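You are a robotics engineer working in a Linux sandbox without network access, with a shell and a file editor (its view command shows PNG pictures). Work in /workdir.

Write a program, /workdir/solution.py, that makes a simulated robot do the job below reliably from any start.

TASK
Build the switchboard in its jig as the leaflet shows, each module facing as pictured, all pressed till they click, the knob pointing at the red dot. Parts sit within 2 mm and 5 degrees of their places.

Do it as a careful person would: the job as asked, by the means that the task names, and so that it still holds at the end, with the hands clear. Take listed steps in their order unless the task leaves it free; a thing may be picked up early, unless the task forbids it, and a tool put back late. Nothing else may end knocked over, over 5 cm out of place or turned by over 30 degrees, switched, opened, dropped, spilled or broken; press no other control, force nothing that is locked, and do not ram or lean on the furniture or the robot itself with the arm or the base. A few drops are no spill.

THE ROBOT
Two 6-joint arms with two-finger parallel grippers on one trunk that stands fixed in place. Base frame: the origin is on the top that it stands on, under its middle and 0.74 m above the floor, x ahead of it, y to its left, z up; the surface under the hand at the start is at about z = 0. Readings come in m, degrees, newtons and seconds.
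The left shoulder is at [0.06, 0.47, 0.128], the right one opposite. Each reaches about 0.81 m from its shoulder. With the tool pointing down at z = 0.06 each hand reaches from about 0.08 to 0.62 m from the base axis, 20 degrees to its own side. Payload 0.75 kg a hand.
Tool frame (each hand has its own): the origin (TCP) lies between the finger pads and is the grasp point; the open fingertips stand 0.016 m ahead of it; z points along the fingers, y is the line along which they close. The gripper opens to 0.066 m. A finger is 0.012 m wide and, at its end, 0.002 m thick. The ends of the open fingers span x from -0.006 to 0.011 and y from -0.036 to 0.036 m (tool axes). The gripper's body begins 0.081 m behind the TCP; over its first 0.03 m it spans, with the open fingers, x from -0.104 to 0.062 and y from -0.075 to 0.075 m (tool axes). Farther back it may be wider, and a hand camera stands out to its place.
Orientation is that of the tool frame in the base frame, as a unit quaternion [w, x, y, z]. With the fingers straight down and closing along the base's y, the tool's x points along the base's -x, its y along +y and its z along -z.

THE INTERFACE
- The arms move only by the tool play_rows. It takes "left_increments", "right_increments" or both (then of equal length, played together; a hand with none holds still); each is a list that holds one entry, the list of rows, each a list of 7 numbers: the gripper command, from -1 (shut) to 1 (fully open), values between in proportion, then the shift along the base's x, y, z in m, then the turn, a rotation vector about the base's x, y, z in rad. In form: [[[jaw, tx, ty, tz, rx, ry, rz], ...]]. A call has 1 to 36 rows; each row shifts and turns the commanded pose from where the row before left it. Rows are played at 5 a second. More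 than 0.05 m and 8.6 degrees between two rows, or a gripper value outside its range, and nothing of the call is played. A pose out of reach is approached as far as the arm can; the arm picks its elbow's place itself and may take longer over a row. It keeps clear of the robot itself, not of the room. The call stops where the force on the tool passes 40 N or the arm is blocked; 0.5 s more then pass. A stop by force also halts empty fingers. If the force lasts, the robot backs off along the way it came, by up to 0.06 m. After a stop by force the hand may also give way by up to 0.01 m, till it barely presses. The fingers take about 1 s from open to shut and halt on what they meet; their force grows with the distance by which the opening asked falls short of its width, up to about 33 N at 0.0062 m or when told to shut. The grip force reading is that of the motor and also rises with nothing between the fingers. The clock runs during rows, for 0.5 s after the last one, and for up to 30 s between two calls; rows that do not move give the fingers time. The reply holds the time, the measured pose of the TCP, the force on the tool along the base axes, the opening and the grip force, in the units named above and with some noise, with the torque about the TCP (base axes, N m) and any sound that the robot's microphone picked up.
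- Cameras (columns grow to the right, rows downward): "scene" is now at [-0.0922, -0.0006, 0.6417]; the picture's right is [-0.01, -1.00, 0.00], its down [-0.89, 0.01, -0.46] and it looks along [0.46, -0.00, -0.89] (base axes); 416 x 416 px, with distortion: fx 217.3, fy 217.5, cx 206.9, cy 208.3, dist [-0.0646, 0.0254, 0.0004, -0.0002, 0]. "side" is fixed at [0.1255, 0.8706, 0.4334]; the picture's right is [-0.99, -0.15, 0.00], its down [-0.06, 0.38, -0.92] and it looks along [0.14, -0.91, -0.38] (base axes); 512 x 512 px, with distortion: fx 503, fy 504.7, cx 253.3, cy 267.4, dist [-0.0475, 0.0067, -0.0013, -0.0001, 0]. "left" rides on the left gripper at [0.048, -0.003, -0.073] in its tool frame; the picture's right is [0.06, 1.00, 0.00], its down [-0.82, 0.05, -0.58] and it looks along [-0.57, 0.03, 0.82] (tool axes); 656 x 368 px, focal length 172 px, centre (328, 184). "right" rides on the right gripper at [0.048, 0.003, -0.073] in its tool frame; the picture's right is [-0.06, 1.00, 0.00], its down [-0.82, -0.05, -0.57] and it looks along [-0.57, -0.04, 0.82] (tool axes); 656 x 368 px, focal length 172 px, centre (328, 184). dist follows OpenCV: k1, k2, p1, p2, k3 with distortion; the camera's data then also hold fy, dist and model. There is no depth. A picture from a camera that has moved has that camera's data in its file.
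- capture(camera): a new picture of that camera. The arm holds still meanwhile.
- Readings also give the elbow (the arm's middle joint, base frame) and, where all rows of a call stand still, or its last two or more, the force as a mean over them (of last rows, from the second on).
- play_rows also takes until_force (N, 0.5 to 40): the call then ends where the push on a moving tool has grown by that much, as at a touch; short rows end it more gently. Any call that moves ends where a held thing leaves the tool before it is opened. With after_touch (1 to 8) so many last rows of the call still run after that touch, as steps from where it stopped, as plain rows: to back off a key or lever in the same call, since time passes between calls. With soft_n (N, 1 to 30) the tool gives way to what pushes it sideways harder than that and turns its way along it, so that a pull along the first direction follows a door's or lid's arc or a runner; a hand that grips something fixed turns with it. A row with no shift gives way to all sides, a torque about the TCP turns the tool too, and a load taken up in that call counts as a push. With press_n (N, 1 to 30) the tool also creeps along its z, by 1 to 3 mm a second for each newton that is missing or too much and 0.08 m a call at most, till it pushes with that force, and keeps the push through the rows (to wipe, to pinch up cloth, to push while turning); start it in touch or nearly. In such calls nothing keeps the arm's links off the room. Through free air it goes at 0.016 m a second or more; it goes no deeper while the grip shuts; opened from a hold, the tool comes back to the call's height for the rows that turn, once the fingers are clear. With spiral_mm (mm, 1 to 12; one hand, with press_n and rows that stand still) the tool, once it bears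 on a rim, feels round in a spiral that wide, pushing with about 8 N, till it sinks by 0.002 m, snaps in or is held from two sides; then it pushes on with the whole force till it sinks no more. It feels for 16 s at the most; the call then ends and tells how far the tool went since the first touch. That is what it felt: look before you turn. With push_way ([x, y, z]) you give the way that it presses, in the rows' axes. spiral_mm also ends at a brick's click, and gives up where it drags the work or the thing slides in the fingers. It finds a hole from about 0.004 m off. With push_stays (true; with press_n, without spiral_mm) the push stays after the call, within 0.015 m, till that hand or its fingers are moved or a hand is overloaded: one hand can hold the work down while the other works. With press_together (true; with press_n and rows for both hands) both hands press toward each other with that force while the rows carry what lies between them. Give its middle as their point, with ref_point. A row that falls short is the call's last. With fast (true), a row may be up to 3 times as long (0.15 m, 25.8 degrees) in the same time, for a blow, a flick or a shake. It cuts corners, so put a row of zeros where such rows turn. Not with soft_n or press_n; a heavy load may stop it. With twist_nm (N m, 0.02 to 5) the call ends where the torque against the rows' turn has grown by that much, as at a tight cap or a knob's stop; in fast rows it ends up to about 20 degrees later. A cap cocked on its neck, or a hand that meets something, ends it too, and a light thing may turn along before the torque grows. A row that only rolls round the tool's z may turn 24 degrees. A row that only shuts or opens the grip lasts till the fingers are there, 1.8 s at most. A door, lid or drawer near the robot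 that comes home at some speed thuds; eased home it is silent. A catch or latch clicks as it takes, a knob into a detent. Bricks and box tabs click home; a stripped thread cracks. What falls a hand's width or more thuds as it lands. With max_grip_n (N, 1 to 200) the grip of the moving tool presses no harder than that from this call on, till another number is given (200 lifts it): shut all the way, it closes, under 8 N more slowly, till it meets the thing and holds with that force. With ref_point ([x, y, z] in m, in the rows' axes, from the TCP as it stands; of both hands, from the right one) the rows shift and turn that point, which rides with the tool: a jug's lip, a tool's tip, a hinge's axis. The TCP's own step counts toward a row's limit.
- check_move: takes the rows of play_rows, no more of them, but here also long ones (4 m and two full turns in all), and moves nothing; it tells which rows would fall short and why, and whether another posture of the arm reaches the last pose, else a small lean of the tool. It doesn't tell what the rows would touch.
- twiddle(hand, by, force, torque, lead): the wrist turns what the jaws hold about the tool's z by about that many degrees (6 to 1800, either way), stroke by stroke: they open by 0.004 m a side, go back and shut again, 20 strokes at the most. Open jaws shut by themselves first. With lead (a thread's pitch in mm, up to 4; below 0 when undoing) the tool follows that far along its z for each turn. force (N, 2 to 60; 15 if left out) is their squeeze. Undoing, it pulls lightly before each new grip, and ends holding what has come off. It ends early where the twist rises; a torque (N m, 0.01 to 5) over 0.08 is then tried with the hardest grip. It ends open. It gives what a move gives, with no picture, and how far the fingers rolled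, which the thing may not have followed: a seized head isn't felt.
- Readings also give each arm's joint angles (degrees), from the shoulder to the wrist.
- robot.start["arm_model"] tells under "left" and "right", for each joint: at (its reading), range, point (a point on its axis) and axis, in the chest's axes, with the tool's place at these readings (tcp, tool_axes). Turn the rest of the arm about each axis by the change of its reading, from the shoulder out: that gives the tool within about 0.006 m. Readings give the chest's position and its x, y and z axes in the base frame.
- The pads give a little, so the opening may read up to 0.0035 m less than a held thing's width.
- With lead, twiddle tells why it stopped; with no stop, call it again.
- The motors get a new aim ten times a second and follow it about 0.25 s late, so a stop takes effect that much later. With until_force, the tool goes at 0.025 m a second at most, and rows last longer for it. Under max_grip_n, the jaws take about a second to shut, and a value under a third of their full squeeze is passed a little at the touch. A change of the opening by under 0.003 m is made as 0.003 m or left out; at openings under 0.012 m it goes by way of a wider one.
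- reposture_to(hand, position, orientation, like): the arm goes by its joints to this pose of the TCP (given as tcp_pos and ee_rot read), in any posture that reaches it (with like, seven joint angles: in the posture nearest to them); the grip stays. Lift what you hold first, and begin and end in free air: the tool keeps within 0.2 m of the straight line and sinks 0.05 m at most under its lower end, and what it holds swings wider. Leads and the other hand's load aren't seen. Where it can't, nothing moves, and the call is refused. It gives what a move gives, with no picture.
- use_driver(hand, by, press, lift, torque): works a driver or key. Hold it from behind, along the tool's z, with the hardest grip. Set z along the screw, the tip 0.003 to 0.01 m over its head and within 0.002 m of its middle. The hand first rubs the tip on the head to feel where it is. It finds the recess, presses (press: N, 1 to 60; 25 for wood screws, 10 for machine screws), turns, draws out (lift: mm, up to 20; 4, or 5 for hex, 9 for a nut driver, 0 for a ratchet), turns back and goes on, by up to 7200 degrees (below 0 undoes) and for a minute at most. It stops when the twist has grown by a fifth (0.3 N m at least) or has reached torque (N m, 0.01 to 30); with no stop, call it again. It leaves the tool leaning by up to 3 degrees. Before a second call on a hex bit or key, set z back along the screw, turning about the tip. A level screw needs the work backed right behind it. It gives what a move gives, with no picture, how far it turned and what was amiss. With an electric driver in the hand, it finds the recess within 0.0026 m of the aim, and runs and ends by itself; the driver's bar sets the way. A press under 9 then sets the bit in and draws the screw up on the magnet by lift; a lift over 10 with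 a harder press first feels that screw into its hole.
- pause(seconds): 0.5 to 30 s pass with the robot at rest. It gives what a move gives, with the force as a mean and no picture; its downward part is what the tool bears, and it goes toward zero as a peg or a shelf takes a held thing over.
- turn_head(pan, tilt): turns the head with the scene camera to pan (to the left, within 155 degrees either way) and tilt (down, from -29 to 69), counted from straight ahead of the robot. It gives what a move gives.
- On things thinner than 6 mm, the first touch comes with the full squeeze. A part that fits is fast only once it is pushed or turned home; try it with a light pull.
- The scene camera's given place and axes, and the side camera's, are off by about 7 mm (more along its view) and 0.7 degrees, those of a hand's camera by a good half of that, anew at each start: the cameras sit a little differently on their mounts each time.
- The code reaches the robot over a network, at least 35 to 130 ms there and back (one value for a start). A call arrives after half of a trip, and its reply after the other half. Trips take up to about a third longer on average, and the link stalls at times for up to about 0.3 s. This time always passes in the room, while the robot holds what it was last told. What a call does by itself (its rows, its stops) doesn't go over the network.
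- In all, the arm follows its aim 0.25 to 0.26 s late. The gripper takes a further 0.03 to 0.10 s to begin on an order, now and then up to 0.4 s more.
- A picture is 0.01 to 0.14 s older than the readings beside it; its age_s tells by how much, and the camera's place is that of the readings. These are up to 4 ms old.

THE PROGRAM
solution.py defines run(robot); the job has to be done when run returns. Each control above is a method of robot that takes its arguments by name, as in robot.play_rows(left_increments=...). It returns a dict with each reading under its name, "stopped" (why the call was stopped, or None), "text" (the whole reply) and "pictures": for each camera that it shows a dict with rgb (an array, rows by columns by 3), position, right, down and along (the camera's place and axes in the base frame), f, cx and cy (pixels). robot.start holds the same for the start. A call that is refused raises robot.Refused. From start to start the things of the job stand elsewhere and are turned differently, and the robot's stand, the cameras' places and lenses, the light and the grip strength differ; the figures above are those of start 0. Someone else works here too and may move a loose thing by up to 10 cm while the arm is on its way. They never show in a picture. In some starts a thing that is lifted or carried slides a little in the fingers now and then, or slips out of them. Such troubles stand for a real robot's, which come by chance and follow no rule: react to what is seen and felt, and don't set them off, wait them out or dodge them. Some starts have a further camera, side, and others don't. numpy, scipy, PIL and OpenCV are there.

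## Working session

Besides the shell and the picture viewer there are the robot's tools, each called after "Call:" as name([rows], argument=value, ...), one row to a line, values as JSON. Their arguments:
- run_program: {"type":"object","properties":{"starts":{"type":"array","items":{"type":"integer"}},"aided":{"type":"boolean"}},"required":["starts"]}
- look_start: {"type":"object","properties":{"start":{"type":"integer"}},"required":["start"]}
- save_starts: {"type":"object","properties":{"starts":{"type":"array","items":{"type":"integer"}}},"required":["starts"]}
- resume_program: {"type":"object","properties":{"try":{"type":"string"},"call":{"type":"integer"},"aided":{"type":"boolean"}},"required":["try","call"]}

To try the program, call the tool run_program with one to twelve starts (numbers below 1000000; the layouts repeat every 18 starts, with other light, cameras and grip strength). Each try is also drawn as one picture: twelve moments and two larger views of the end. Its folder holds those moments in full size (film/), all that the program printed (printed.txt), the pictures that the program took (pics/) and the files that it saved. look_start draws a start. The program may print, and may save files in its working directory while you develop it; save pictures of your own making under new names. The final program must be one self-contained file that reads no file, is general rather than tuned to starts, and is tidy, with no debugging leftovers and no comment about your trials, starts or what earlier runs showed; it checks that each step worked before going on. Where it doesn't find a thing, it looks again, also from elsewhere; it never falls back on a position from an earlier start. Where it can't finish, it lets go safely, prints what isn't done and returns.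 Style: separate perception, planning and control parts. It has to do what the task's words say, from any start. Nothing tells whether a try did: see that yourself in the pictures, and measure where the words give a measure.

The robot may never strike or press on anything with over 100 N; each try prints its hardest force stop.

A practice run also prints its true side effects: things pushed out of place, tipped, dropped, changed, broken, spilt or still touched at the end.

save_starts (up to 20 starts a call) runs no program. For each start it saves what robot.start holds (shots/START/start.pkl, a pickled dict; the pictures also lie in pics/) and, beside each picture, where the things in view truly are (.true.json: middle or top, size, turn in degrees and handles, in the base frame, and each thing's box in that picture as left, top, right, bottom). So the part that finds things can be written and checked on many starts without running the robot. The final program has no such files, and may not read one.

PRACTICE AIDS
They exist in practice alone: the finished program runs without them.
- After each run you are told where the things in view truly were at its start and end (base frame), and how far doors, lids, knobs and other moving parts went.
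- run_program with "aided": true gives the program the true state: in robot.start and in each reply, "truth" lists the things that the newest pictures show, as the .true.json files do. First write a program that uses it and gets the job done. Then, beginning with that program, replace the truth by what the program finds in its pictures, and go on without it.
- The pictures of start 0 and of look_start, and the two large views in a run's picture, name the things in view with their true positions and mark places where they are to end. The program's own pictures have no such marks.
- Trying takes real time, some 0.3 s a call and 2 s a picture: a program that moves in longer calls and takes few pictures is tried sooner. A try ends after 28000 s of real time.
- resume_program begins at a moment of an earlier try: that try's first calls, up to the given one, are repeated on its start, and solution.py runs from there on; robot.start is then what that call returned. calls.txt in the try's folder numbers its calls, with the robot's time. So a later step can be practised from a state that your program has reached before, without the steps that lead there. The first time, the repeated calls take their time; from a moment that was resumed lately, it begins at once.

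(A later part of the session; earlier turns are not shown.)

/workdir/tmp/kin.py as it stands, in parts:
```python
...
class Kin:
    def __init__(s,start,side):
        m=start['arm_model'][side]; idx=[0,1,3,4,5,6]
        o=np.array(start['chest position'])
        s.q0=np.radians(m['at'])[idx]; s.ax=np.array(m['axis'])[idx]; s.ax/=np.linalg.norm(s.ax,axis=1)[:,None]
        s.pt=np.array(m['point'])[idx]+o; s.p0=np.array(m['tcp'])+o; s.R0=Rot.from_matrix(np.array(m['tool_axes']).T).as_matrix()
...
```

```bash
mkdir -p /workdir/src; cd /workdir; cat > tmp/zoom.py <<'E'
import sys,cv2,numpy as np
# zoom.py out scale file@x0,y0,x1,y1 ... (native orientation, with pixel ticks)
out,sc=sys.argv[1],int(sys.argv[2]); ims=[]
for f in sys.argv[3:]:
    f,c=f.split('@'); x0,y0,x1,y1=map(int,c.split(','))
    im=cv2.imread(f)[y0:y1,x0:x1]; im=(255*(im/255.)**0.55).astype(np.uint8)
    im=cv2.resize(im,None,fx=sc,fy=sc,interpolation=cv2.INTER_CUBIC)
    st=20 if sc<6 else 10
    for x in range((x0//st+1)*st,x1,st): cv2.line(im,(int((x-x0+.5)*sc),0),(int((x-x0+.5)*sc),6),(0,255,255)); cv2.putText(im,str(x),(int((x-x0+.5)*sc)-12,18),0,0.35,(0,255,255))
    for y in range((y0//st+1)*st,y1,st): cv2.line(im,(0,int((y-y0+.5)*sc)),(6,int((y-y0+.5)*sc)),(0,255,255)); cv2.putText(im,str(y),(8,int((y-y0+.5)*sc)+4),0,0.35,(0,255,255))
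    ims.append(im)
h=max(i.shape[0] for i in ims)
cv2.imwrite(out,np.hstack([cv2.copyMakeBorder(i,0,h-i.shape[0],0,4,0) for i in ims]))
E
python3 tmp/zoom.py tmp/a.png 5 d3/20.png@0,100,160,200 d3/05.png@235,60,340,150 d3/11.png@270,35,380,145
```

```text
(no output)
```

View /workdir/tmp/a.png

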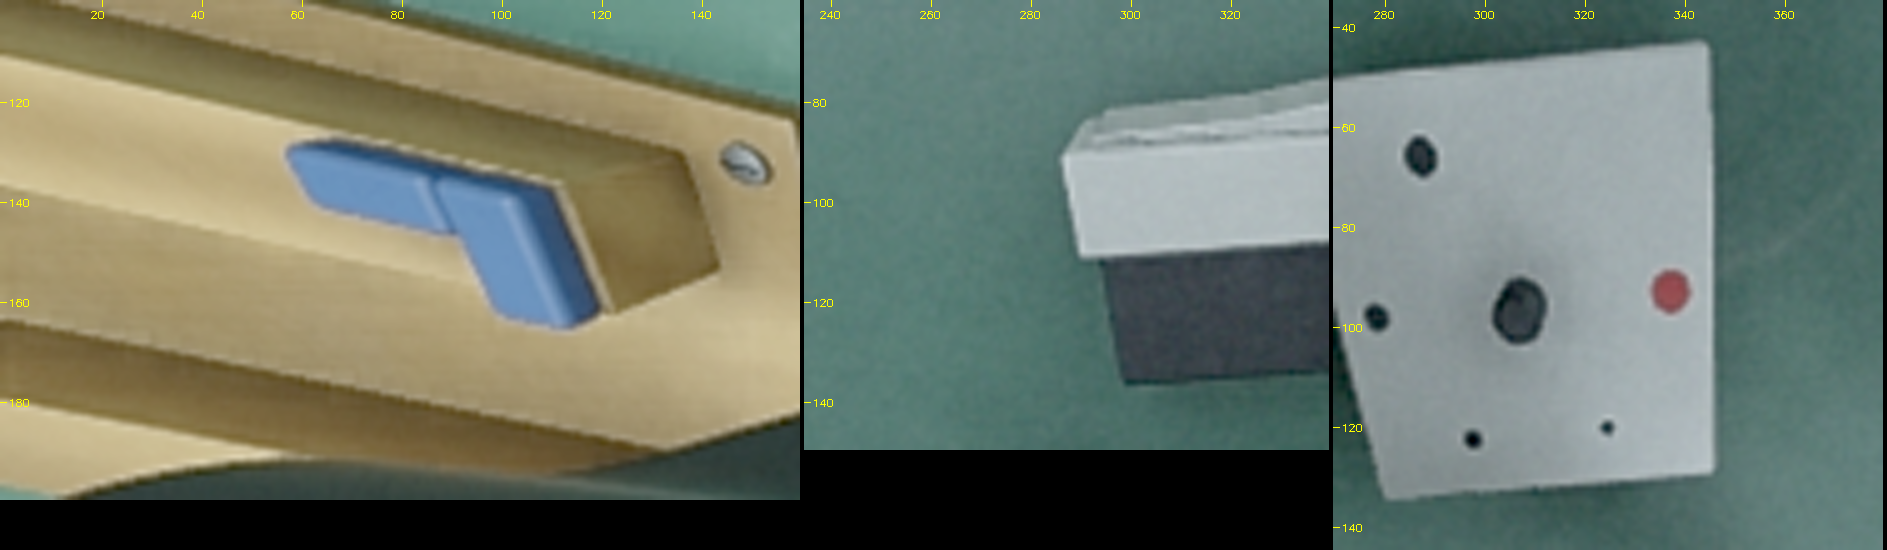

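```bash
cd /workdir; cat > src/a_head.py <<'E'
"""Builds the switchboard in its jig with two soft arms and their hand cameras."""
import cv2
import numpy as np
from scipy.spatial.transform import Rotation

MM = 1e-3
DEG = np.pi / 180
X, Y, Z = np.eye(3)


# ======================================================================================
# Geometry: poses are 4 x 4 matrices, lengths metres, angles radians
# ======================================================================================

def turn(vector):
    """The rotation matrix of a rotation vector."""
    return cv2.Rodrigues(np.asarray(vector, float))[0]


def turn_vector(matrix):
    """The rotation vector of a rotation matrix."""
    return Rotation.from_matrix(matrix).as_rotvec()


def pose(position=(0, 0, 0), rotation=None):
    result = np.eye(4)
    result[:3, 3] = position
    if rotation is not None:
        result[:3, :3] = rotation
    return result


def flat_pose(x, y, z, yaw):
    return pose((x, y, z), turn(Z * yaw))


def inverse(frame):
    return pose(-frame[:3, :3].T @ frame[:3, 3], frame[:3, :3].T)


def carry(frame, points):
    return np.asarray(points) @ frame[:3, :3].T + frame[:3, 3]


def difference(target, source):
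    """The shift and turn, along the base axes, that take source to target."""
    return np.r_[target[:3, 3] - source[:3, 3], turn_vector(target[:3, :3] @ source[:3, :3].T)]


def moved(frame, step):
    """The frame after a shift and a turn about its own origin, both along the base axes."""
    return pose(frame[:3, 3] + step[:3], turn(step[3:]) @ frame[:3, :3])


def shifted(frame, shift):
    return pose(frame[:3, 3] + shift, frame[:3, :3])


def yaw_of(frame):
    """The heading of a thing, taken from its y axis, which is level in every resting pose."""
    return np.arctan2(-frame[0, 1], frame[1, 1])


def wrap(angle, period=2 * np.pi):
    return (angle + period / 2) % period - period / 2


def unit(vectors):
    vectors = np.asarray(vectors, float)
    return vectors / np.maximum(np.linalg.norm(vectors, axis=-1, keepdims=True), 1e-12)


def length(vector):
    return float(np.linalg.norm(vector))
E
cat > src/b_shape.py <<'E'
# ======================================================================================
# Shapes: things are sets of painted convex prisms
# ======================================================================================

PAINTS = {
    "table": (58, 100, 80), "white": (185, 190, 186), "dark": (40, 42, 48), "red": (135, 35, 35),
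    "grey": (108, 116, 126), "cream": (200, 192, 150), "wood": (140, 108, 62),
    "blue": (42, 68, 120), "finger": (14, 15, 15),
}
PAINT_INDEX = {name: index for index, name in enumerate(PAINTS)}
PAINT_COLOURS = np.array(list(PAINTS.values()), float)


class Prism:
    """A convex outline (anticlockwise, in mm) raised from z0 to z1, with rounded edges."""

    def __init__(self, outline, z0, z1, paint, fillet=0.0, frame=np.eye(4)):
        outline = np.asarray(outline, float)
        count = len(outline)
        ring = [np.c_[outline, np.full(count, z)] for z in (z0, z1)]
        self.corners = carry(frame, np.vstack(ring) * MM)
        self.paint = PAINT_INDEX[paint]
        self.fillet = fillet * MM
        sides = [(i, (i + 1) % count) for i in range(count)]
        self.faces = [[i, j, j + count, i + count] for i, j in sides]
        self.faces += [list(range(count))[::-1], list(range(count, 2 * count))]
        first = self.corners[[face[:3] for face in self.faces]]
        self.normals = unit(np.cross(first[:, 1] - first[:, 0], first[:, 2] - first[:, 1]))
        self.offsets = np.sum(self.normals * first[:, 0], axis=1)
        self.edges = []
        for i, j in sides:
            self.edges += [(i, j, i, count), (i + count, j + count, i, count + 1), (j, j + count, i, j)]


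def box(xs, ys, zs, paint, fillet=0.0, frame=np.eye(4)):
    (x0, x1), (y0, y1) = sorted(xs), sorted(ys)
    return Prism([(x0, y0), (x1, y0), (x1, y1), (x0, y1)], *zs, paint, fillet, frame)


def disc(centre, diameter, zs, paint, sides=10, fillet=0.0):
    angles = np.arange(sides) * 2 * np.pi / sides
    radius = diameter / 2 / np.cos(np.pi / sides)
    return Prism(np.c_[np.cos(angles), np.sin(angles)] * radius + centre, *zs, paint, fillet)


def span(size):
    return -size / 2, size / 2


class Shape:
    """Prisms joined into one rigid thing, with points sampled along all their edges."""

    def __init__(self, prisms, spacing=2.0):
        self.prisms = prisms
        self.normals = np.vstack([prism.normals for prism in prisms])
        self.offsets = np.concatenate([prism.offsets for prism in prisms])
        self.first_face = np.cumsum([0] + [len(prism.normals) for prism in prisms])[:-1]
        self.face_paint = np.concatenate([np.full(len(p.normals), p.paint) for p in prisms])
        self.corners = np.vstack([prism.corners for prism in prisms])
        self.centre = (self.corners.min(0) + self.corners.max(0)) / 2
        self.radius = np.linalg.norm(self.corners - self.centre, axis=1).max()
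        samples = []
        for prism in prisms:
            for i, j, left, right in prism.edges:
                edge = prism.corners[j] - prism.corners[i]
                if length(edge) < 0.4 * MM:
                    continue
                count = max(1, round(length(edge) / (spacing * MM)))
                for share in (np.arange(count) + 0.5) / count:
                    samples.append(np.r_[prism.corners[i] + share * edge, unit(edge),
                                         prism.normals[left], prism.normals[right], prism.fillet])
        self.points, self.tangents, self.left, self.right, self.fillets = np.split(
            np.array(samples), [3, 6, 9, 12], axis=1)

    def cast(self, origin, rays):
        """For unit rays from one origin: the distance to the shape (inf: a miss), the face hit."""
        distance, face = np.full(len(rays), np.inf), np.zeros(len(rays), int)
        towards = self.centre - origin
        near = np.flatnonzero(towards @ towards - (rays @ towards) ** 2 < self.radius ** 2)
        if len(near) == 0:
            return distance, face
        slope = rays[near] @ self.normals.T
        slope[np.abs(slope) < 1e-12] = 1e-12
        reach = (self.offsets - self.normals @ origin) / slope
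        entering = np.where(slope < 0, reach, -np.inf)
        enter = np.maximum.reduceat(entering, self.first_face, axis=1)
        leave = np.minimum.reduceat(np.where(slope > 0, reach, np.inf), self.first_face, axis=1)
        distance[near] = np.where((enter < leave) & (enter > 0), enter, np.inf).min(axis=1)
        face[near] = np.argmax(entering == distance[near, None], axis=1)
        return distance, face

    def edge_points(self, eye):
        """Where the edge samples appear from the eye, allowing for the rounding; which face it."""
        sight = eye - self.points
        left_seen = np.sum(self.left * sight, axis=1) > 0
        right_seen = np.sum(self.right * sight, axis=1) > 0
        outward = unit(self.left + self.right)
        grazing = unit(np.cross(self.tangents, sight))
        grazing *= np.sign(np.sum(grazing * outward, axis=1, keepdims=True))
        bulge = np.where((left_seen & right_seen)[:, None], outward, grazing)
        inset = outward / np.sum(outward * self.left, axis=1, keepdims=True)
        return self.points + self.fillets * (bulge - inset), left_seen | right_seen
E
cat > src/d_vision.py <<'E'
# ======================================================================================
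# Perception: cameras and the fitting of shapes to the edges in a picture
# ======================================================================================

class View:
    """A picture with the pose (x right, y down, z along) and the lens of its camera."""

    def __init__(self, picture, frame=None):
        self.rgb = np.asarray(picture["rgb"], np.float32)
        axes = np.array([picture["right"], picture["down"], picture["along"]], float).T
        stated = pose(picture["position"], Rotation.from_matrix(axes).as_matrix())
        self.frame = stated if frame is None else frame
        self.focal = np.array([picture["f"], picture.get("fy", picture["f"])], float)
        self.middle = np.array([picture["cx"], picture["cy"]], float) - 0.5
        self.distortion = np.array(picture.get("dist", np.zeros(5)), float)
        self.hidden = np.zeros(self.rgb.shape[:2], np.uint8)

    @property
    def eye(self):
        return self.frame[:3, 3]

    def project(self, points):
        local = (np.asarray(points) - self.eye) @ self.frame[:3, :3]
        flat = local[..., :2] / np.maximum(local[..., 2:], 1e-4)
        if self.distortion.any():
            k1, k2, p1, p2, k3 = self.distortion
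            x, y = flat[..., 0], flat[..., 1]
            r2 = np.minimum(x * x + y * y, 4.0)
            gain = 1 + r2 * (k1 + r2 * (k2 + r2 * k3))
            flat = np.stack([x * gain + 2 * p1 * x * y + p2 * (r2 + 2 * x * x),
                             y * gain + 2 * p2 * x * y + p1 * (r2 + 2 * y * y)], axis=-1)
        return flat * self.focal + self.middle

    def rays(self, pixels):
        flat = (np.asarray(pixels, float).reshape(-1, 2) - self.middle) / self.focal
        if self.distortion.any():
            flat = cv2.undistortPoints(flat[:, None], np.eye(3), self.distortion)[:, 0]
        return unit(np.c_[flat, np.ones(len(flat))]) @ self.frame[:3, :3].T

    def sample(self, pixels, image=None):
        """Colours at an array of pixel positions whose last axis is (column, row)."""
        image = self.rgb if image is None else image
        where = pixels.reshape(len(pixels), -1, 2).astype(np.float32)
        values = cv2.remap(image, where, None, cv2.INTER_LINEAR, borderMode=cv2.BORDER_REPLICATE)
        return values.reshape(pixels.shape[:-1] + image.shape[2:])

    def shows(self, pixels, margin=2):
        """Which pixel positions lie in the picture and are not hidden by the fingers."""
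        rows, columns = self.hidden.shape
        u, v = np.round(pixels[..., 0]), np.round(pixels[..., 1])
        inside = (u >= margin) & (u < columns - margin) & (v >= margin) & (v < rows - margin)
        u, v = np.clip(u, 0, columns - 1).astype(int), np.clip(v, 0, rows - 1).astype(int)
        return inside & (self.hidden[v, u] == 0)


def shade(normal_z):
    """How bright a face looks under light from above, by the upward part of its normal."""
    return 0.58 + 0.42 * np.clip(normal_z, -0.3, 1)


def trace(view, things, pixels):
    """Distance, paint and expected colour of what the things, or else the table, show there."""
    rays = view.rays(pixels)
    distance = np.full(len(rays), np.inf)
    paint, upward = np.full(len(rays), PAINT_INDEX["table"]), np.ones(len(rays))
    for shape, frame in things:
        reach, face = shape.cast(carry(inverse(frame), view.eye), rays @ frame[:3, :3])
        nearer = reach < distance
        distance[nearer] = reach[nearer]
        paint[nearer] = shape.face_paint[face[nearer]]
        upward[nearer] = shape.normals[face[nearer]] @ frame[2, :3]
    return distance, paint, PAINT_COLOURS[paint] * shade(upward)[:, None]


class Outline:
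    """The edge samples of a shape that a view should show as clean steps in colour."""

    def __init__(self, view, shape, frame, others=(), least_contrast=20.0):
        points, facing = shape.edge_points(carry(inverse(frame), view.eye))
        pixels = view.project(carry(frame, points))
        index = np.flatnonzero(facing & view.shows(pixels))
        self.index, self.points, self.tangents = index, points[index], shape.tangents[index]
        self.contrast = np.zeros((len(index), 3))
        if len(index) == 0:
            return
        pixels, across = self.in_picture(view, frame)
        offsets = np.array([-1.8, -0.7, 0.0, 0.7, 1.8]) * (1 + 0.0)
        probes = pixels[:, None] + offsets[:, None] * across[:, None]
        distance, _, colour = trace(view, [(shape, frame), *others], probes)
        colour = colour.reshape(len(index), len(offsets), 3)
        own = np.linalg.norm(carry(frame, self.points) - view.eye, axis=1)
        in_sight = distance.reshape(len(index), -1)[:, 2] > own - 1.0 * MM - 2 * shape.fillets[index, 0]
        self.contrast = colour[:, -1] - colour[:, 0]
        step = np.linalg.norm(self.contrast, axis=1)
        mixed = (np.linalg.norm(colour[:, 0] - colour[:, 1], axis=1)
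                 + np.linalg.norm(colour[:, 3] - colour[:, 4], axis=1))
        keep = in_sight & (step > least_contrast) & (mixed < 0.6 * step)
        keep &= view.shows(probes).all(axis=1)
        self.index, self.points = self.index[keep], self.points[keep]
        self.tangents, self.contrast = self.tangents[keep], self.contrast[keep]

    def __len__(self):
        return len(self.points)

    def in_picture(self, view, frame):
        """The samples' pixel positions and the directions across their edges."""
        pixels = view.project(carry(frame, self.points))
        along = unit(view.project(carry(frame, self.points + 0.2 * MM * self.tangents)) - pixels)
        return pixels, np.c_[-along[:, 1], along[:, 0]]

    def search(self, view, frame, reach):
        """How far across each sample the picture's matching edge lies, and how clear it is."""
        pixels, across = self.in_picture(view, frame)
        steps = np.arange(-reach - 1.5, reach + 1.51, 0.5)
        along = np.c_[across[:, 1], -across[:, 0]]
        line = pixels[:, None] + steps[:, None] * across[:, None]
        colours = sum(view.sample(line + side * along[:, None]) for side in (-1, 0, 1)) / 3
        change = colours[:, 4:] + colours[:, 3:-1] - colours[:, 1:-3] - colours[:, :-4]
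        steps = steps[2:-2]
        matching = np.sum(change * unit(self.contrast)[:, None], axis=2)
        response = np.maximum(matching, 0) ** 2 / (np.linalg.norm(change, axis=2) + 1e-6)
        response *= view.shows(line[:, 2:-2], margin=0)
        is_peak = (response[:, 1:-1] >= response[:, :-2]) & (response[:, 1:-1] > response[:, 2:])
        expected = np.linalg.norm(self.contrast, axis=1)
        clarity = response[:, 1:-1] / (response[:, 1:-1] + 0.3 * expected[:, None] + 4)
        merit = is_peak * clarity * np.exp(-0.5 * (steps[1:-1] / reach) ** 2)
        best, rows = merit.argmax(axis=1), np.arange(len(pixels))
        before, at, after = (response[rows, best + k] for k in range(3))
        fraction = 0.5 * (before - after) / np.minimum(before - 2 * at + after, -1e-6)
        offset = steps[best + 1] + 0.5 * np.clip(fraction, -0.5, 0.5)
        return offset, np.where(merit[rows, best] > 0, clarity[rows, best], 0.0)

    def slopes(self, view, frame):
        """How each sample moves across its edge, in pixels, with a shift and turn of the shape."""
        pixels, across = self.in_picture(view, frame)
        world = carry(frame, self.points)
        by_shift = np.stack([np.sum((view.project(world + 1e-5 * axis) - pixels) * across, axis=1)
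                             for axis in np.eye(3)], axis=1) / 1e-5
        return np.c_[by_shift, np.cross(world - frame[:3, 3], by_shift)]


class Fit:
    """A fitted pose, its information matrix and the share of the outline that agrees with it."""

    def __init__(self, frame, information=np.zeros((6, 6)), agreement=0.0, count=0):
        self.frame, self.information, self.agreement, self.count = frame, information, agreement, count


def fit_edges(view, shape, guess, doubt, others=(), reaches=(8, 5, 3, 2)):
    """Moves the shape from the guess, within its doubt (a covariance), onto the picture's edges."""
    frame, prior = guess, np.linalg.inv(doubt)
    fit = Fit(guess)
    for reach in reaches:
        outline = Outline(view, shape, frame, others)
        if len(outline) < 8:
            return Fit(guess)
        for _ in range(2):
            offset, clarity = outline.search(view, frame, reach)
            slopes = outline.slopes(view, frame)
            back, step = difference(guess, frame), np.zeros(6)
            worth = clarity ** 2 / 0.4 ** 2 * min(1.0, 60 / len(outline))
            for scale in np.geomspace(reach, max(0.5, reach / 4), 5):
                weight = worth / (1 + ((offset - slopes @ step) / scale) ** 2) ** 2
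                information = slopes.T @ (weight[:, None] * slopes)
                step = np.linalg.solve(information + prior, slopes.T @ (weight * offset) + prior @ back)
            frame = moved(frame, step)
        agrees = (np.abs(offset - slopes @ step) < 0.9) & (clarity > 0.35)
        fit = Fit(frame, information, float(agrees.mean()), len(outline))
    return fit


def spread(shift, tilt, yaw=None, height=None):
    """The covariance of a pose from its standard deviations."""
    yaw, height = tilt if yaw is None else yaw, shift if height is None else height
    return np.diag(np.square([shift, shift, height, tilt, tilt, yaw]))
E
cat > tmp/pm.py <<'E'
# parametric models for offline calibration
def load(*names):
    g={}
    for n in names: exec(compile(open(f'/workdir/src/{n}.py').read(),n,'exec'),g)
    return g
globals().update(load('a_head','b_shape','d_vision'))
P=dict(gl=208,gw=74,gh=10,pitch=22.5,div=2.5,sw=42,
 pl=218,pw=86,ph=9,wl=181,ww=46,
 jl=260,jw=120,jh=8,rl=225,ri=24,ro=45,rh=30,bx=105,bxo=112,by=38,byo=44,bh=36,bi=24,bs=86,
 hw=22,hl=45,hz=20,top=30,bw=19,bl=41,ww2=45,bw2=41.5,hf=0.6,lw=14,ll=28,lh=32,rw=17,rl2=36,rt=5,rz=32)
def grid(p):
    e=np.array([-4,-3,-2,-1,0,2,4])*p['pitch']; d=p['div']/2; z=(0,p['gh'])
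    pr=[box(span(p['gl']),(s*p['sw']/2,s*p['gw']/2),z,'grey') for s in (1,-1)]
    pr+=[box((s*(4*p['pitch']-d),s*p['gl']/2),span(p['sw']),z,'grey') for s in (1,-1)]
    pr+=[box((x-d,x+d),span(p['sw']),z,'grey') for x in e[1:-1]]
    return pr
def plate(p):
    z=(0,p['ph'])
    return [box(span(p['pl']),(s*p['ww']/2,s*p['pw']/2),z,'cream') for s in (1,-1)]+[box((s*p['wl']/2,s*p['pl']/2),span(p['ww']),z,'cream') for s in (1,-1)]
def jig(p):
    pr=[box(span(p['jl']),span(p['jw']),(0,p['jh']),'wood')]
    for s in (1,-1):
        pr.append(box(span(p['rl']),(s*p['ri'],s*p['ro']),(p['jh'],p['rh']),'wood'))
        for t in (1,-1):
            pr.append(box((t*p['bx'],t*p['bxo']),(s*p['bi'],s*p['byo']),(p['rh'],p['bh']),'blue',1.5))
            pr.append(box((t*p['bs'],t*p['bx']),(s*p['by'],s*p['byo']),(p['rh'],p['bh']),'blue',1.5))
    return pr
def draw(view,things,sc=2,gamma=0.6):
    im=cv2.resize((255*(view.rgb/255)**gamma).astype(np.uint8),None,fx=sc,fy=sc,interpolation=cv2.INTER_CUBIC)
    for i,(sh,fr) in enumerate(things):
        o=Outline(view,sh,fr,[t for j,t in enumerate(things) if j!=i])
        if len(o)==0: continue
        px,_=o.in_picture(view,fr); off,cl=o.search(view,fr,2)
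        for u,a,c in zip(px,off,cl):
            cv2.circle(im,tuple(np.round(((u+.5)*sc-.5)*8).astype(int)),8,(255,255,0) if abs(a)<.9 and c>.35 else (255,0,0),-1,cv2.LINE_AA,3)
    return im[:,:,::-1]
def dark_mask(view):
    g=cv2.GaussianBlur(view.rgb,(0,0),1.5); m=(g.max(2)<38).astype(np.uint8); m[:120]=0
    n,l=cv2.connectedComponents(m); keep=np.isin(l,[l[300,40],l[300,620],l[350,150],l[350,520]])&(l>0)
    m=np.maximum.accumulate(keep,axis=0)*1; m[:,275:385]=keep[:,275:385]
    view.hidden=cv2.dilate(m.astype(np.uint8),np.ones((7,7),np.uint8))
E
cat > tmp/t1.py <<'E'
import sys,pickle,time; sys.path.insert(0,'tmp')
from pm import *
np.set_printoptions(precision=2,suppress=True,linewidth=200)
L=pickle.load(open('runs/003_start0/log.pkl','rb'))
ims=[]
def pnp(v,X3,U):
    K=np.array([[v.focal[0],0,v.middle[0]],[0,v.focal[1],v.middle[1]],[0,0,1]])
    ok,r,t=cv2.solvePnP(np.array(X3,float)*MM,np.array(U,float),K,None,flags=cv2.SOLVEPNP_IPPE)
    return v.frame@pose(t.ravel(),turn(r.ravel()))
def nat(pts,ox,oy): return [(655-(x-ox)/1.4,239-(y-oy)/1.4) for x,y in pts]
v=View(L[20]['pic']); dark_mask(v)
T=pnp(v,[(104,-37,10),(-104,-37,10),(-104,37,10),(104,37,10)],nat([(1243,773),(1555,830),(1584,988),(1180,891)],918,672))
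f=fit_edges(v,Shape(grid(P)),T,spread(.02,.2)); print(f.agreement,f.count,f.frame[:3,3]*1000,np.degrees(turn_vector(f.frame[:3,:3]@turn(-Z*94*DEG))))
ims.append(draw(v,[(Shape(grid(P)),f.frame)])[:400,:1000])
# jig landmarks: back-project in the grid's plane
def hit(v,F,px,z):
    r=v.rays(px)@F[:3,:3]; e=carry(inverse(F),v.eye); return (e+r*((z*MM-e[2])/r[:,2])[:,None])/MM
v=View(L[12]['pic']); 
print(hit(v,np.eye(4),nat([(562,241),(72,276),(520,80),(533,216),(62,246),(527,170),(506,170),(473,200),(473,218),(505,199)],0,0),8))
print(hit(v,np.eye(4),nat([(533,216),(62,246),(527,170),(506,170),(473,200),(473,218),(505,199),(503,70),(462,71)],0,0),36))
cv2.imwrite('tmp/a.png',np.vstack(ims))
E
python3 tmp/t1.py
```

```text
0.5967741935483871 868 [237.65 244.79   8.89] [ -0.52 172.3    0.36]
[[ 281.93 -172.14    8.  ]
 [ 279.8    86.71    8.  ]
 [ 392.76 -171.04    8.  ]
 [ 294.77 -158.84    8.  ]
 [ 293.45  103.72    8.  ]
 [ 320.85 -161.04    8.  ]
 [ 321.53 -147.38    8.  ]
 [ 304.99 -124.41    8.  ]
 [ 295.51 -123.59    8.  ]
 [ 304.57 -143.92    8.  ]]
[[ 291.92 -151.13   36.  ]
 [ 290.83   66.05   36.  ]
 [ 313.49 -152.95   36.  ]
 [ 314.06 -141.65   36.  ]
 [ 300.38 -122.64   36.  ]
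 [ 292.54 -121.97   36.  ]
 [ 300.03 -138.78   36.  ]
 [ 382.23 -150.96   36.  ]
 [ 382.78 -121.94   36.  ]]
```

View /workdir/tmp/a.png

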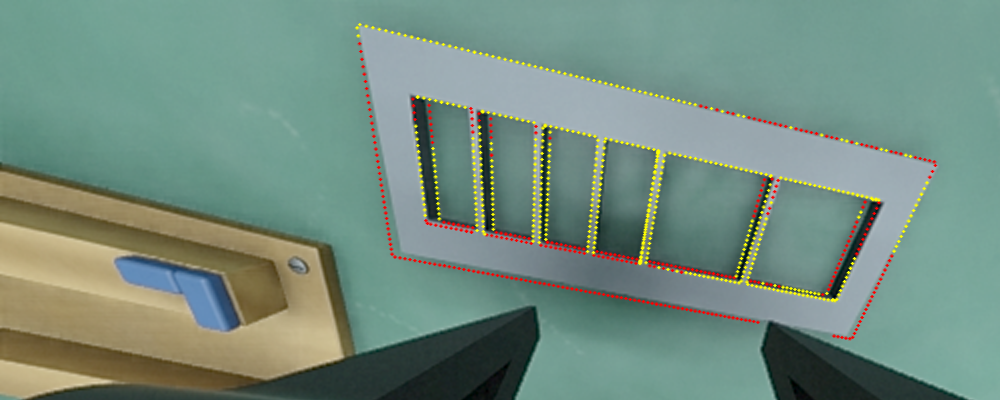

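```bash
cd /workdir; cat >> tmp/pm.py <<'E'
def pnp(v,X3,U):
    K=np.array([[v.focal[0],0,v.middle[0]],[0,v.focal[1],v.middle[1]],[0,0,1]])
    ok,r,t=cv2.solvePnP(np.array(X3,float)*MM,np.array(U,float),K,None,flags=cv2.SOLVEPNP_SQPNP)
    return v.frame@pose(t.ravel(),turn(r.ravel()))
def nat(pts,ox,oy): return [(655-(x-ox)/1.4,239-(y-oy)/1.4) for x,y in pts]
def bundle(P,names,maker,obs,reaches=(6,4,3,2,2,2),sig=3.0,spacing=2.0,doubt=None):
    """obs: list of [view, frame, others]"""
    P0=dict(P); n=len(names)
    for reach in reaches:
        sh=Shape(maker(P),spacing); alt=[]
        for k in names:
            for h in (1e-3,-1e-3):
                s2=Shape(maker({**P,k:P[k]+h}),spacing)
                if len(s2.points)==len(sh.points): break
            alt.append((s2,h))
        rows=[];rs=[];ws=[]
        for i,o in enumerate(obs):
            v=o[0]; oth=o[2] if len(o)>2 else ()
            ol=Outline(v,sh,o[1],oth)
            if len(ol)==0: continue
            off,cl=ol.search(v,o[1],reach); px,ac=ol.in_picture(v,o[1])
            J=np.zeros((len(ol),n+6*len(obs))); J[:,n+6*i:n+6*i+6]=ol.slopes(v,o[1])
            eye=carry(inverse(o[1]),v.eye)
            for j,(s2,h) in enumerate(alt):
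                J[:,j]=np.sum((v.project(carry(o[1],s2.edge_points(eye)[0][ol.index]))-px)*ac,1)/h
            rows.append(J);rs.append(off);ws.append(cl**2)
        J=np.vstack(rows);r=np.concatenate(rs);w0=np.concatenate(ws); x=np.zeros(J.shape[1])
        pri=np.r_[np.full(n,1/sig**2),np.tile([1/.02**2]*3+[1/.2**2]*3 if doubt is None else doubt,len(obs))]
        for s in np.geomspace(reach,max(.5,reach/4),5):
            w=w0/(1+((r-J@x)/s)**2)**2; H=J.T@(w[:,None]*J)+np.diag(pri); x=np.linalg.solve(H,J.T@(w*r))
        for j,k in enumerate(names): P[k]+=x[j]
        for i,o in enumerate(obs): o[1]=moved(o[1],x[n+6*i:n+6*i+6])
    res=r-J@x; sd=np.sqrt(np.diag(np.linalg.inv(H)))[:n]*.5
    print('agree',np.mean((np.abs(res)<.9)&(w0>.12)).round(3),'rms',np.sqrt(np.sum(w*res**2)/w.sum()).round(3),' '.join(f'{k}={P[k]:.2f}({s:.2f})' for k,s in zip(names,sd)))
E
cat > tmp/t1.py <<'E'
import sys,pickle,time; sys.path.insert(0,'tmp')
from pm import *
np.set_printoptions(precision=2,suppress=True,linewidth=200)
L=pickle.load(open('runs/003_start0/log.pkl','rb'))
V={i:View(L[i]['pic']) for i in range(1,27)}
for v in V.values(): dark_mask(v)
T=pnp(V[20],[(104,-37,10),(-104,-37,10),(-104,37,10),(104,37,10)],nat([(1243,773),(1555,830),(1584,988),(1180,891)],918,672))
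def carry_over(T,a,b):  # same wrist error assumed in tool frame
    return T
obs=[[V[20],T]]
for i in (21,22,23):
    f=fit_edges(V[i],Shape(grid(P)),T,spread(.02,.2),reaches=(20,15,12,8,5,3,2)); print(i,f.agreement); obs.append([V[i],f.frame])
bundle(P,['gw','gh','pitch','div','sw'],grid,obs)
def show(T,yaw): print(T[:3,3]*1000,np.degrees(turn_vector(T[:3,:3]@turn(-Z*yaw*DEG))))
for o in obs: show(o[1],94)
ims=[draw(o[0],[(Shape(grid(P)),o[1])],sc=1.4)[:300] for o in obs]
T=pnp(V[24],[(-109,43,9),(109,43,9),(109,-43,9),(-109,-43,9)],nat([(303,1437),(616,1496),(651,1672),(213,1581)],0,1344))
obs=[[V[24],T]]
for i in (25,26):
    f=fit_edges(V[i],Shape(plate(P)),T,spread(.02,.2),reaches=(25,20,15,12,8,5,3,2)); print(i,f.agreement); obs.append([V[i],f.frame])
bundle(P,['pw','ph','wl','ww'],plate,obs)
for o in obs: show(o[1],-120)
ims+=[draw(o[0],[(Shape(plate(P)),o[1])],sc=1.4)[:300] for o in obs[1:]]
cv2.imwrite('tmp/a.png',np.vstack([np.hstack(ims[i:i+2]) for i in (0,2,4)]))
E
python3 tmp/t1.py
```

```text
21 0.677336747759283
22 0.7621052631578947
23 0.8043478260869565
agree 0.951 rms 0.16 gw=73.41(0.05) gh=9.34(0.05) pitch=23.02(0.01) div=2.75(0.03) sw=42.25(0.04)
[238.53 245.01  -2.82] [ 1.26 -3.2  -7.79]
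[242.72 242.29  -1.95] [ 1.04 -3.25 -8.07]
[230.21 245.55  -3.71] [ 1.37 -2.97 -8.18]
[240.59 257.91  -0.87] [ 0.74 -3.49 -8.01]
25 0.8358433734939759
26 0.7163323782234957
agree 0.923 rms 0.13 pw=85.84(0.06) ph=7.74(0.11) wl=184.91(0.09) ww=46.57(0.05)
[489.82 303.14  -0.82] [ 2.65 -2.63 -6.61]
[495.   295.58   2.71] [ 2.27 -2.92 -7.01]
[492.2  302.57   2.77] [ 2.43 -2.92 -6.97]
```

View /workdir/tmp/a.png

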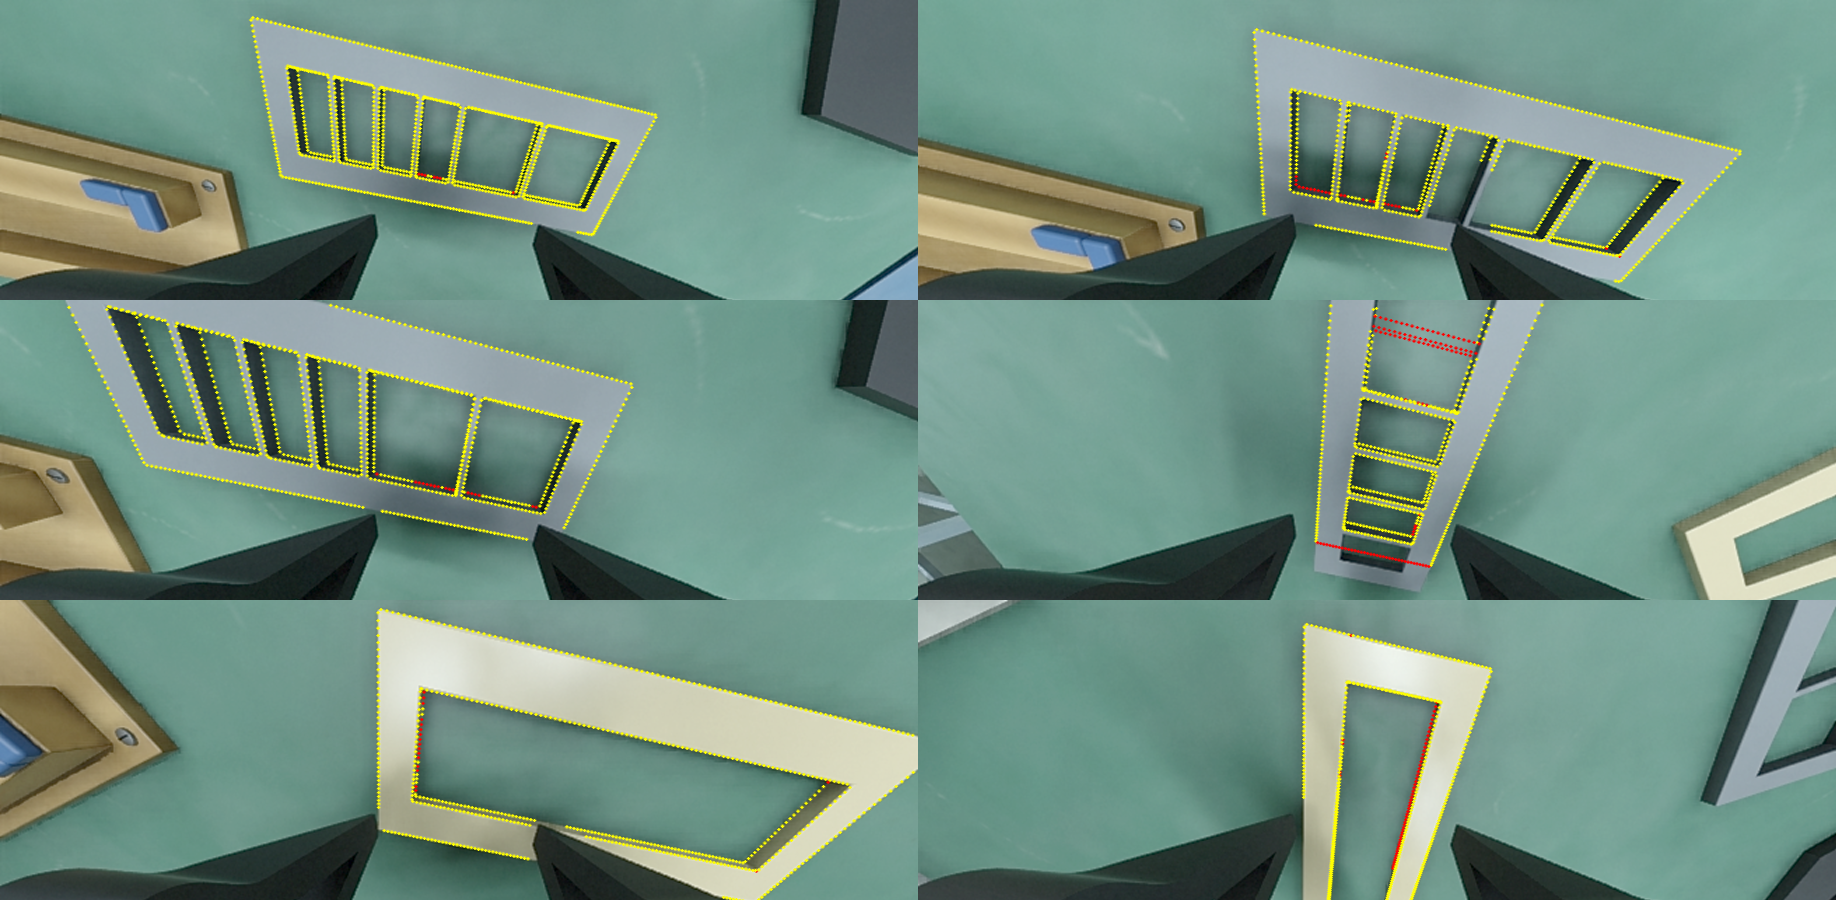

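```bash
cd /workdir; cat >> tmp/pm.py <<'E'
P.update(pitch=23,div=2.7,sw=42.2,wl=184.9,ww=46.6,gf=0.3,pf=0.6,bf=1.5,wf=0.5,jw=112,ri=23,ro=44,byo=43.5,bi=22,by=37.5)
def grid(p):
    e=np.array([-4,-3,-2,-1,0,2,4])*p['pitch']; d=p['div']/2; z=(0,p['gh']); f=p['gf']
    pr=[box(span(p['gl']),(s*p['sw']/2,s*p['gw']/2),z,'grey',f) for s in (1,-1)]
    pr+=[box((s*(4*p['pitch']-d),s*p['gl']/2),span(p['sw']),z,'grey',f) for s in (1,-1)]
    pr+=[box((x-d,x+d),span(p['sw']),z,'grey',f) for x in e[1:-1]]
    return pr
def plate(p):
    z=(0,p['ph']);f=p['pf']
    return [box(span(p['pl']),(s*p['ww']/2,s*p['pw']/2),z,'cream',f) for s in (1,-1)]+[box((s*p['wl']/2,s*p['pl']/2),span(p['ww']),z,'cream',f) for s in (1,-1)]
def jig(p):
    pr=[box(span(p['jl']),span(p['jw']),(0,p['jh']),'wood',p['wf'])]
    for s in (1,-1):
        pr.append(box(span(p['rl']),(s*p['ri'],s*p['ro']),(p['jh'],p['rh']),'wood',p['wf']))
        for t in (1,-1):
            pr.append(box((t*p['bx'],t*p['bxo']),(s*p['bi'],s*p['byo']),(p['rh'],p['bh']),'blue',p['bf']))
            pr.append(box((t*p['bs'],t*p['bx']),(s*p['by'],s*p['byo']),(p['rh'],p['bh']),'blue',p['bf']))
    return pr
def show(T,yaw): print(np.round(T[:3,3]*1000,1),np.degrees(turn_vector(T[:3,:3]@turn(-Z*yaw*DEG))).round(2))
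def sheet(ims,cols,out='tmp/a.png'):
    h=max(i.shape[0] for i in ims); w=max(i.shape[1] for i in ims)
    ims=[cv2.copyMakeBorder(np.ascontiguousarray(i),0,h-i.shape[0],0,w-i.shape[1],0) for i in ims]
    while len(ims)%cols: ims.append(np.zeros_like(ims[0]))
    cv2.imwrite(out,np.vstack([np.hstack(ims[i:i+cols]) for i in range(0,len(ims),cols)]))
E
cat > tmp/t1.py <<'E'
import sys,pickle,time; sys.path.insert(0,'tmp')
from pm import *
np.set_printoptions(precision=2,suppress=True,linewidth=200)
L=pickle.load(open('runs/003_start0/log.pkl','rb'))
V={i:View(L[i]['pic']) for i in range(1,27)}
for v in V.values(): dark_mask(v)
T=pnp(V[20],[(104,-37,10),(-104,-37,10),(-104,37,10),(104,37,10)],nat([(1243,773),(1555,830),(1584,988),(1180,891)],918,672))
obs=[[V[20],T]]
for i in (21,22):
    f=fit_edges(V[i],Shape(grid(P)),T,spread(.02,.2),reaches=(20,15,12,8,5,3,2)); obs.append([V[i],f.frame])
bundle(P,['gw','gf','pitch','div','sw'],grid,obs); G=[o[1] for o in obs]
T=pnp(V[24],[(-109,43,9),(109,43,9),(109,-43,9),(-109,-43,9)],nat([(303,1437),(616,1496),(651,1672),(213,1581)],0,1344))
obs=[[V[24],T]]
for i in (25,26):
    f=fit_edges(V[i],Shape(plate(P)),T,spread(.02,.2),reaches=(25,20,15,12,8,5,3,2)); obs.append([V[i],f.frame])
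bundle(P,['pw','pf','wl','ww'],plate,obs)
# jig
T=pnp(V[12],[(130,-56,8),(-130,-56,8),(130,56,8),(112,-44,36),(-112,-44,36)],nat([(562,241),(72,276),(520,80),(533,216),(62,246)],0,0)); show(T,-90)
obs=[]
for i in (12,13,14,15,16):
    f=fit_edges(V[i],Shape(jig(P)),T,spread(.02,.2),reaches=(20,15,12,8,5,5)); print(i,f.agreement); obs.append([V[i],f.frame])
E=pose((0,0,0),turn(np.radians([1.2,-3.2,-8])))
for i in (17,18,19,20,21):
    t=np.eye(4); t[:3,3]=L[i]['state']['left_tcp_pos']
    T2=shifted(t@E@inverse(t)@flat_pose(0.325,-0.04,0,-90*DEG),[0.008,0,0])
    f=max((fit_edges(V[i],Shape(jig(P)),shifted(T2,[a,b,0]),spread(.02,.1),reaches=(15,12,8,5,5)) for a in (-.008,0,.008) for b in (-.01,0,.01)),key=lambda f:f.agreement); print(i,f.agreement); obs.append([V[i],f.frame])
names='jw jh rl ri ro rh bx bxo by byo bh bi bs'.split()
bundle(P,names,jig,obs[:8],reaches=(8,8,6,6,4,4,3,2,2))
bundle(P,names+['bf','wf'],jig,obs,reaches=(6,4,4,3,2,2))
for o in obs: show(o[1],-90)
for g,o in zip(G,obs[8:]): show(inverse(g)@o[1],180)
sheet([draw(o[0],[(Shape(jig(P)),o[1])],sc=1.4)[:300] for o in [obs[k] for k in (0,1,5,6,8,9)]],2)
pickle.dump(P,open('tmp/P.pkl','wb'))
E
python3 tmp/t1.py
```

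```text
agree 0.982 rms 0.191 gw=73.41(0.05) gf=-0.04(0.08) pitch=23.05(0.01) div=2.67(0.05) sw=42.34(0.05)
agree 0.897 rms 0.149 pw=85.95(0.06) pf=-0.15(0.12) wl=185.01(0.13) ww=46.77(0.07)
[336.4 -41.1  -1.6] [-0.29 -0.36  0.36]
12 0.5662949194547707
13 0.683311432325887
14 0.7366548042704626
15 0.6661608497723824
16 0.7557603686635944
17 0.5892255892255892
18 0.6070422535211267
19 0.7246891651865008
20 0.71571072319202
21 0.868
agree 0.946 rms 0.166 jw=112.11(0.08) jh=-0.65(0.40) rl=223.18(0.17) ri=23.15(0.04) ro=46.36(0.04) rh=19.03(0.40) bx=101.27(0.07) bxo=111.80(0.08) by=36.27(0.05) byo=46.25(0.06) bh=25.36(0.40) bi=23.33(0.06) bs=82.39(0.07)
agree 0.843 rms 0.156 jw=112.11(1.50) jh=0.26(0.44) rl=223.71(0.65) ri=23.34(0.09) ro=46.31(0.13) rh=19.68(0.45) bx=101.41(0.29) bxo=112.36(0.33) by=36.15(0.14) byo=46.22(0.17) bh=26.14(0.45) bi=23.25(0.13) bs=82.50(0.25) bf=2.64(0.39) wf=0.34(0.20)
[336.6 -39.9   8.2] [-1.5   2.24  0.45]
[333.5 -40.1   7.9] [-2.05  1.53  0.5 ]
[336.4 -37.7  10. ] [-1.95  1.51  0.58]
[338.1 -38.   10.3] [-1.67  1.85  0.51]
[335.8 -39.4  11.3] [-1.77  1.92  0.55]
[335.1 -33.6  11.7] [ 0.94 -3.42 -6.81]
[333.  -38.4  12.6] [ 0.83 -3.86 -6.65]
[341.2 -35.7  12.5] [ 0.86 -3.63 -6.25]
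[308.3 -22.4  10.2] [ 1.52 -3.17 -7.42]
[301.8 -17.3  11.1] [ 3.71 -0.41 -6.24]
[-262.   -88.1   14.4] [ 0.09 -0.3  -3.64]
[-254.5  -78.1   13.9] [ 3.01 -2.62 -2.27]
```

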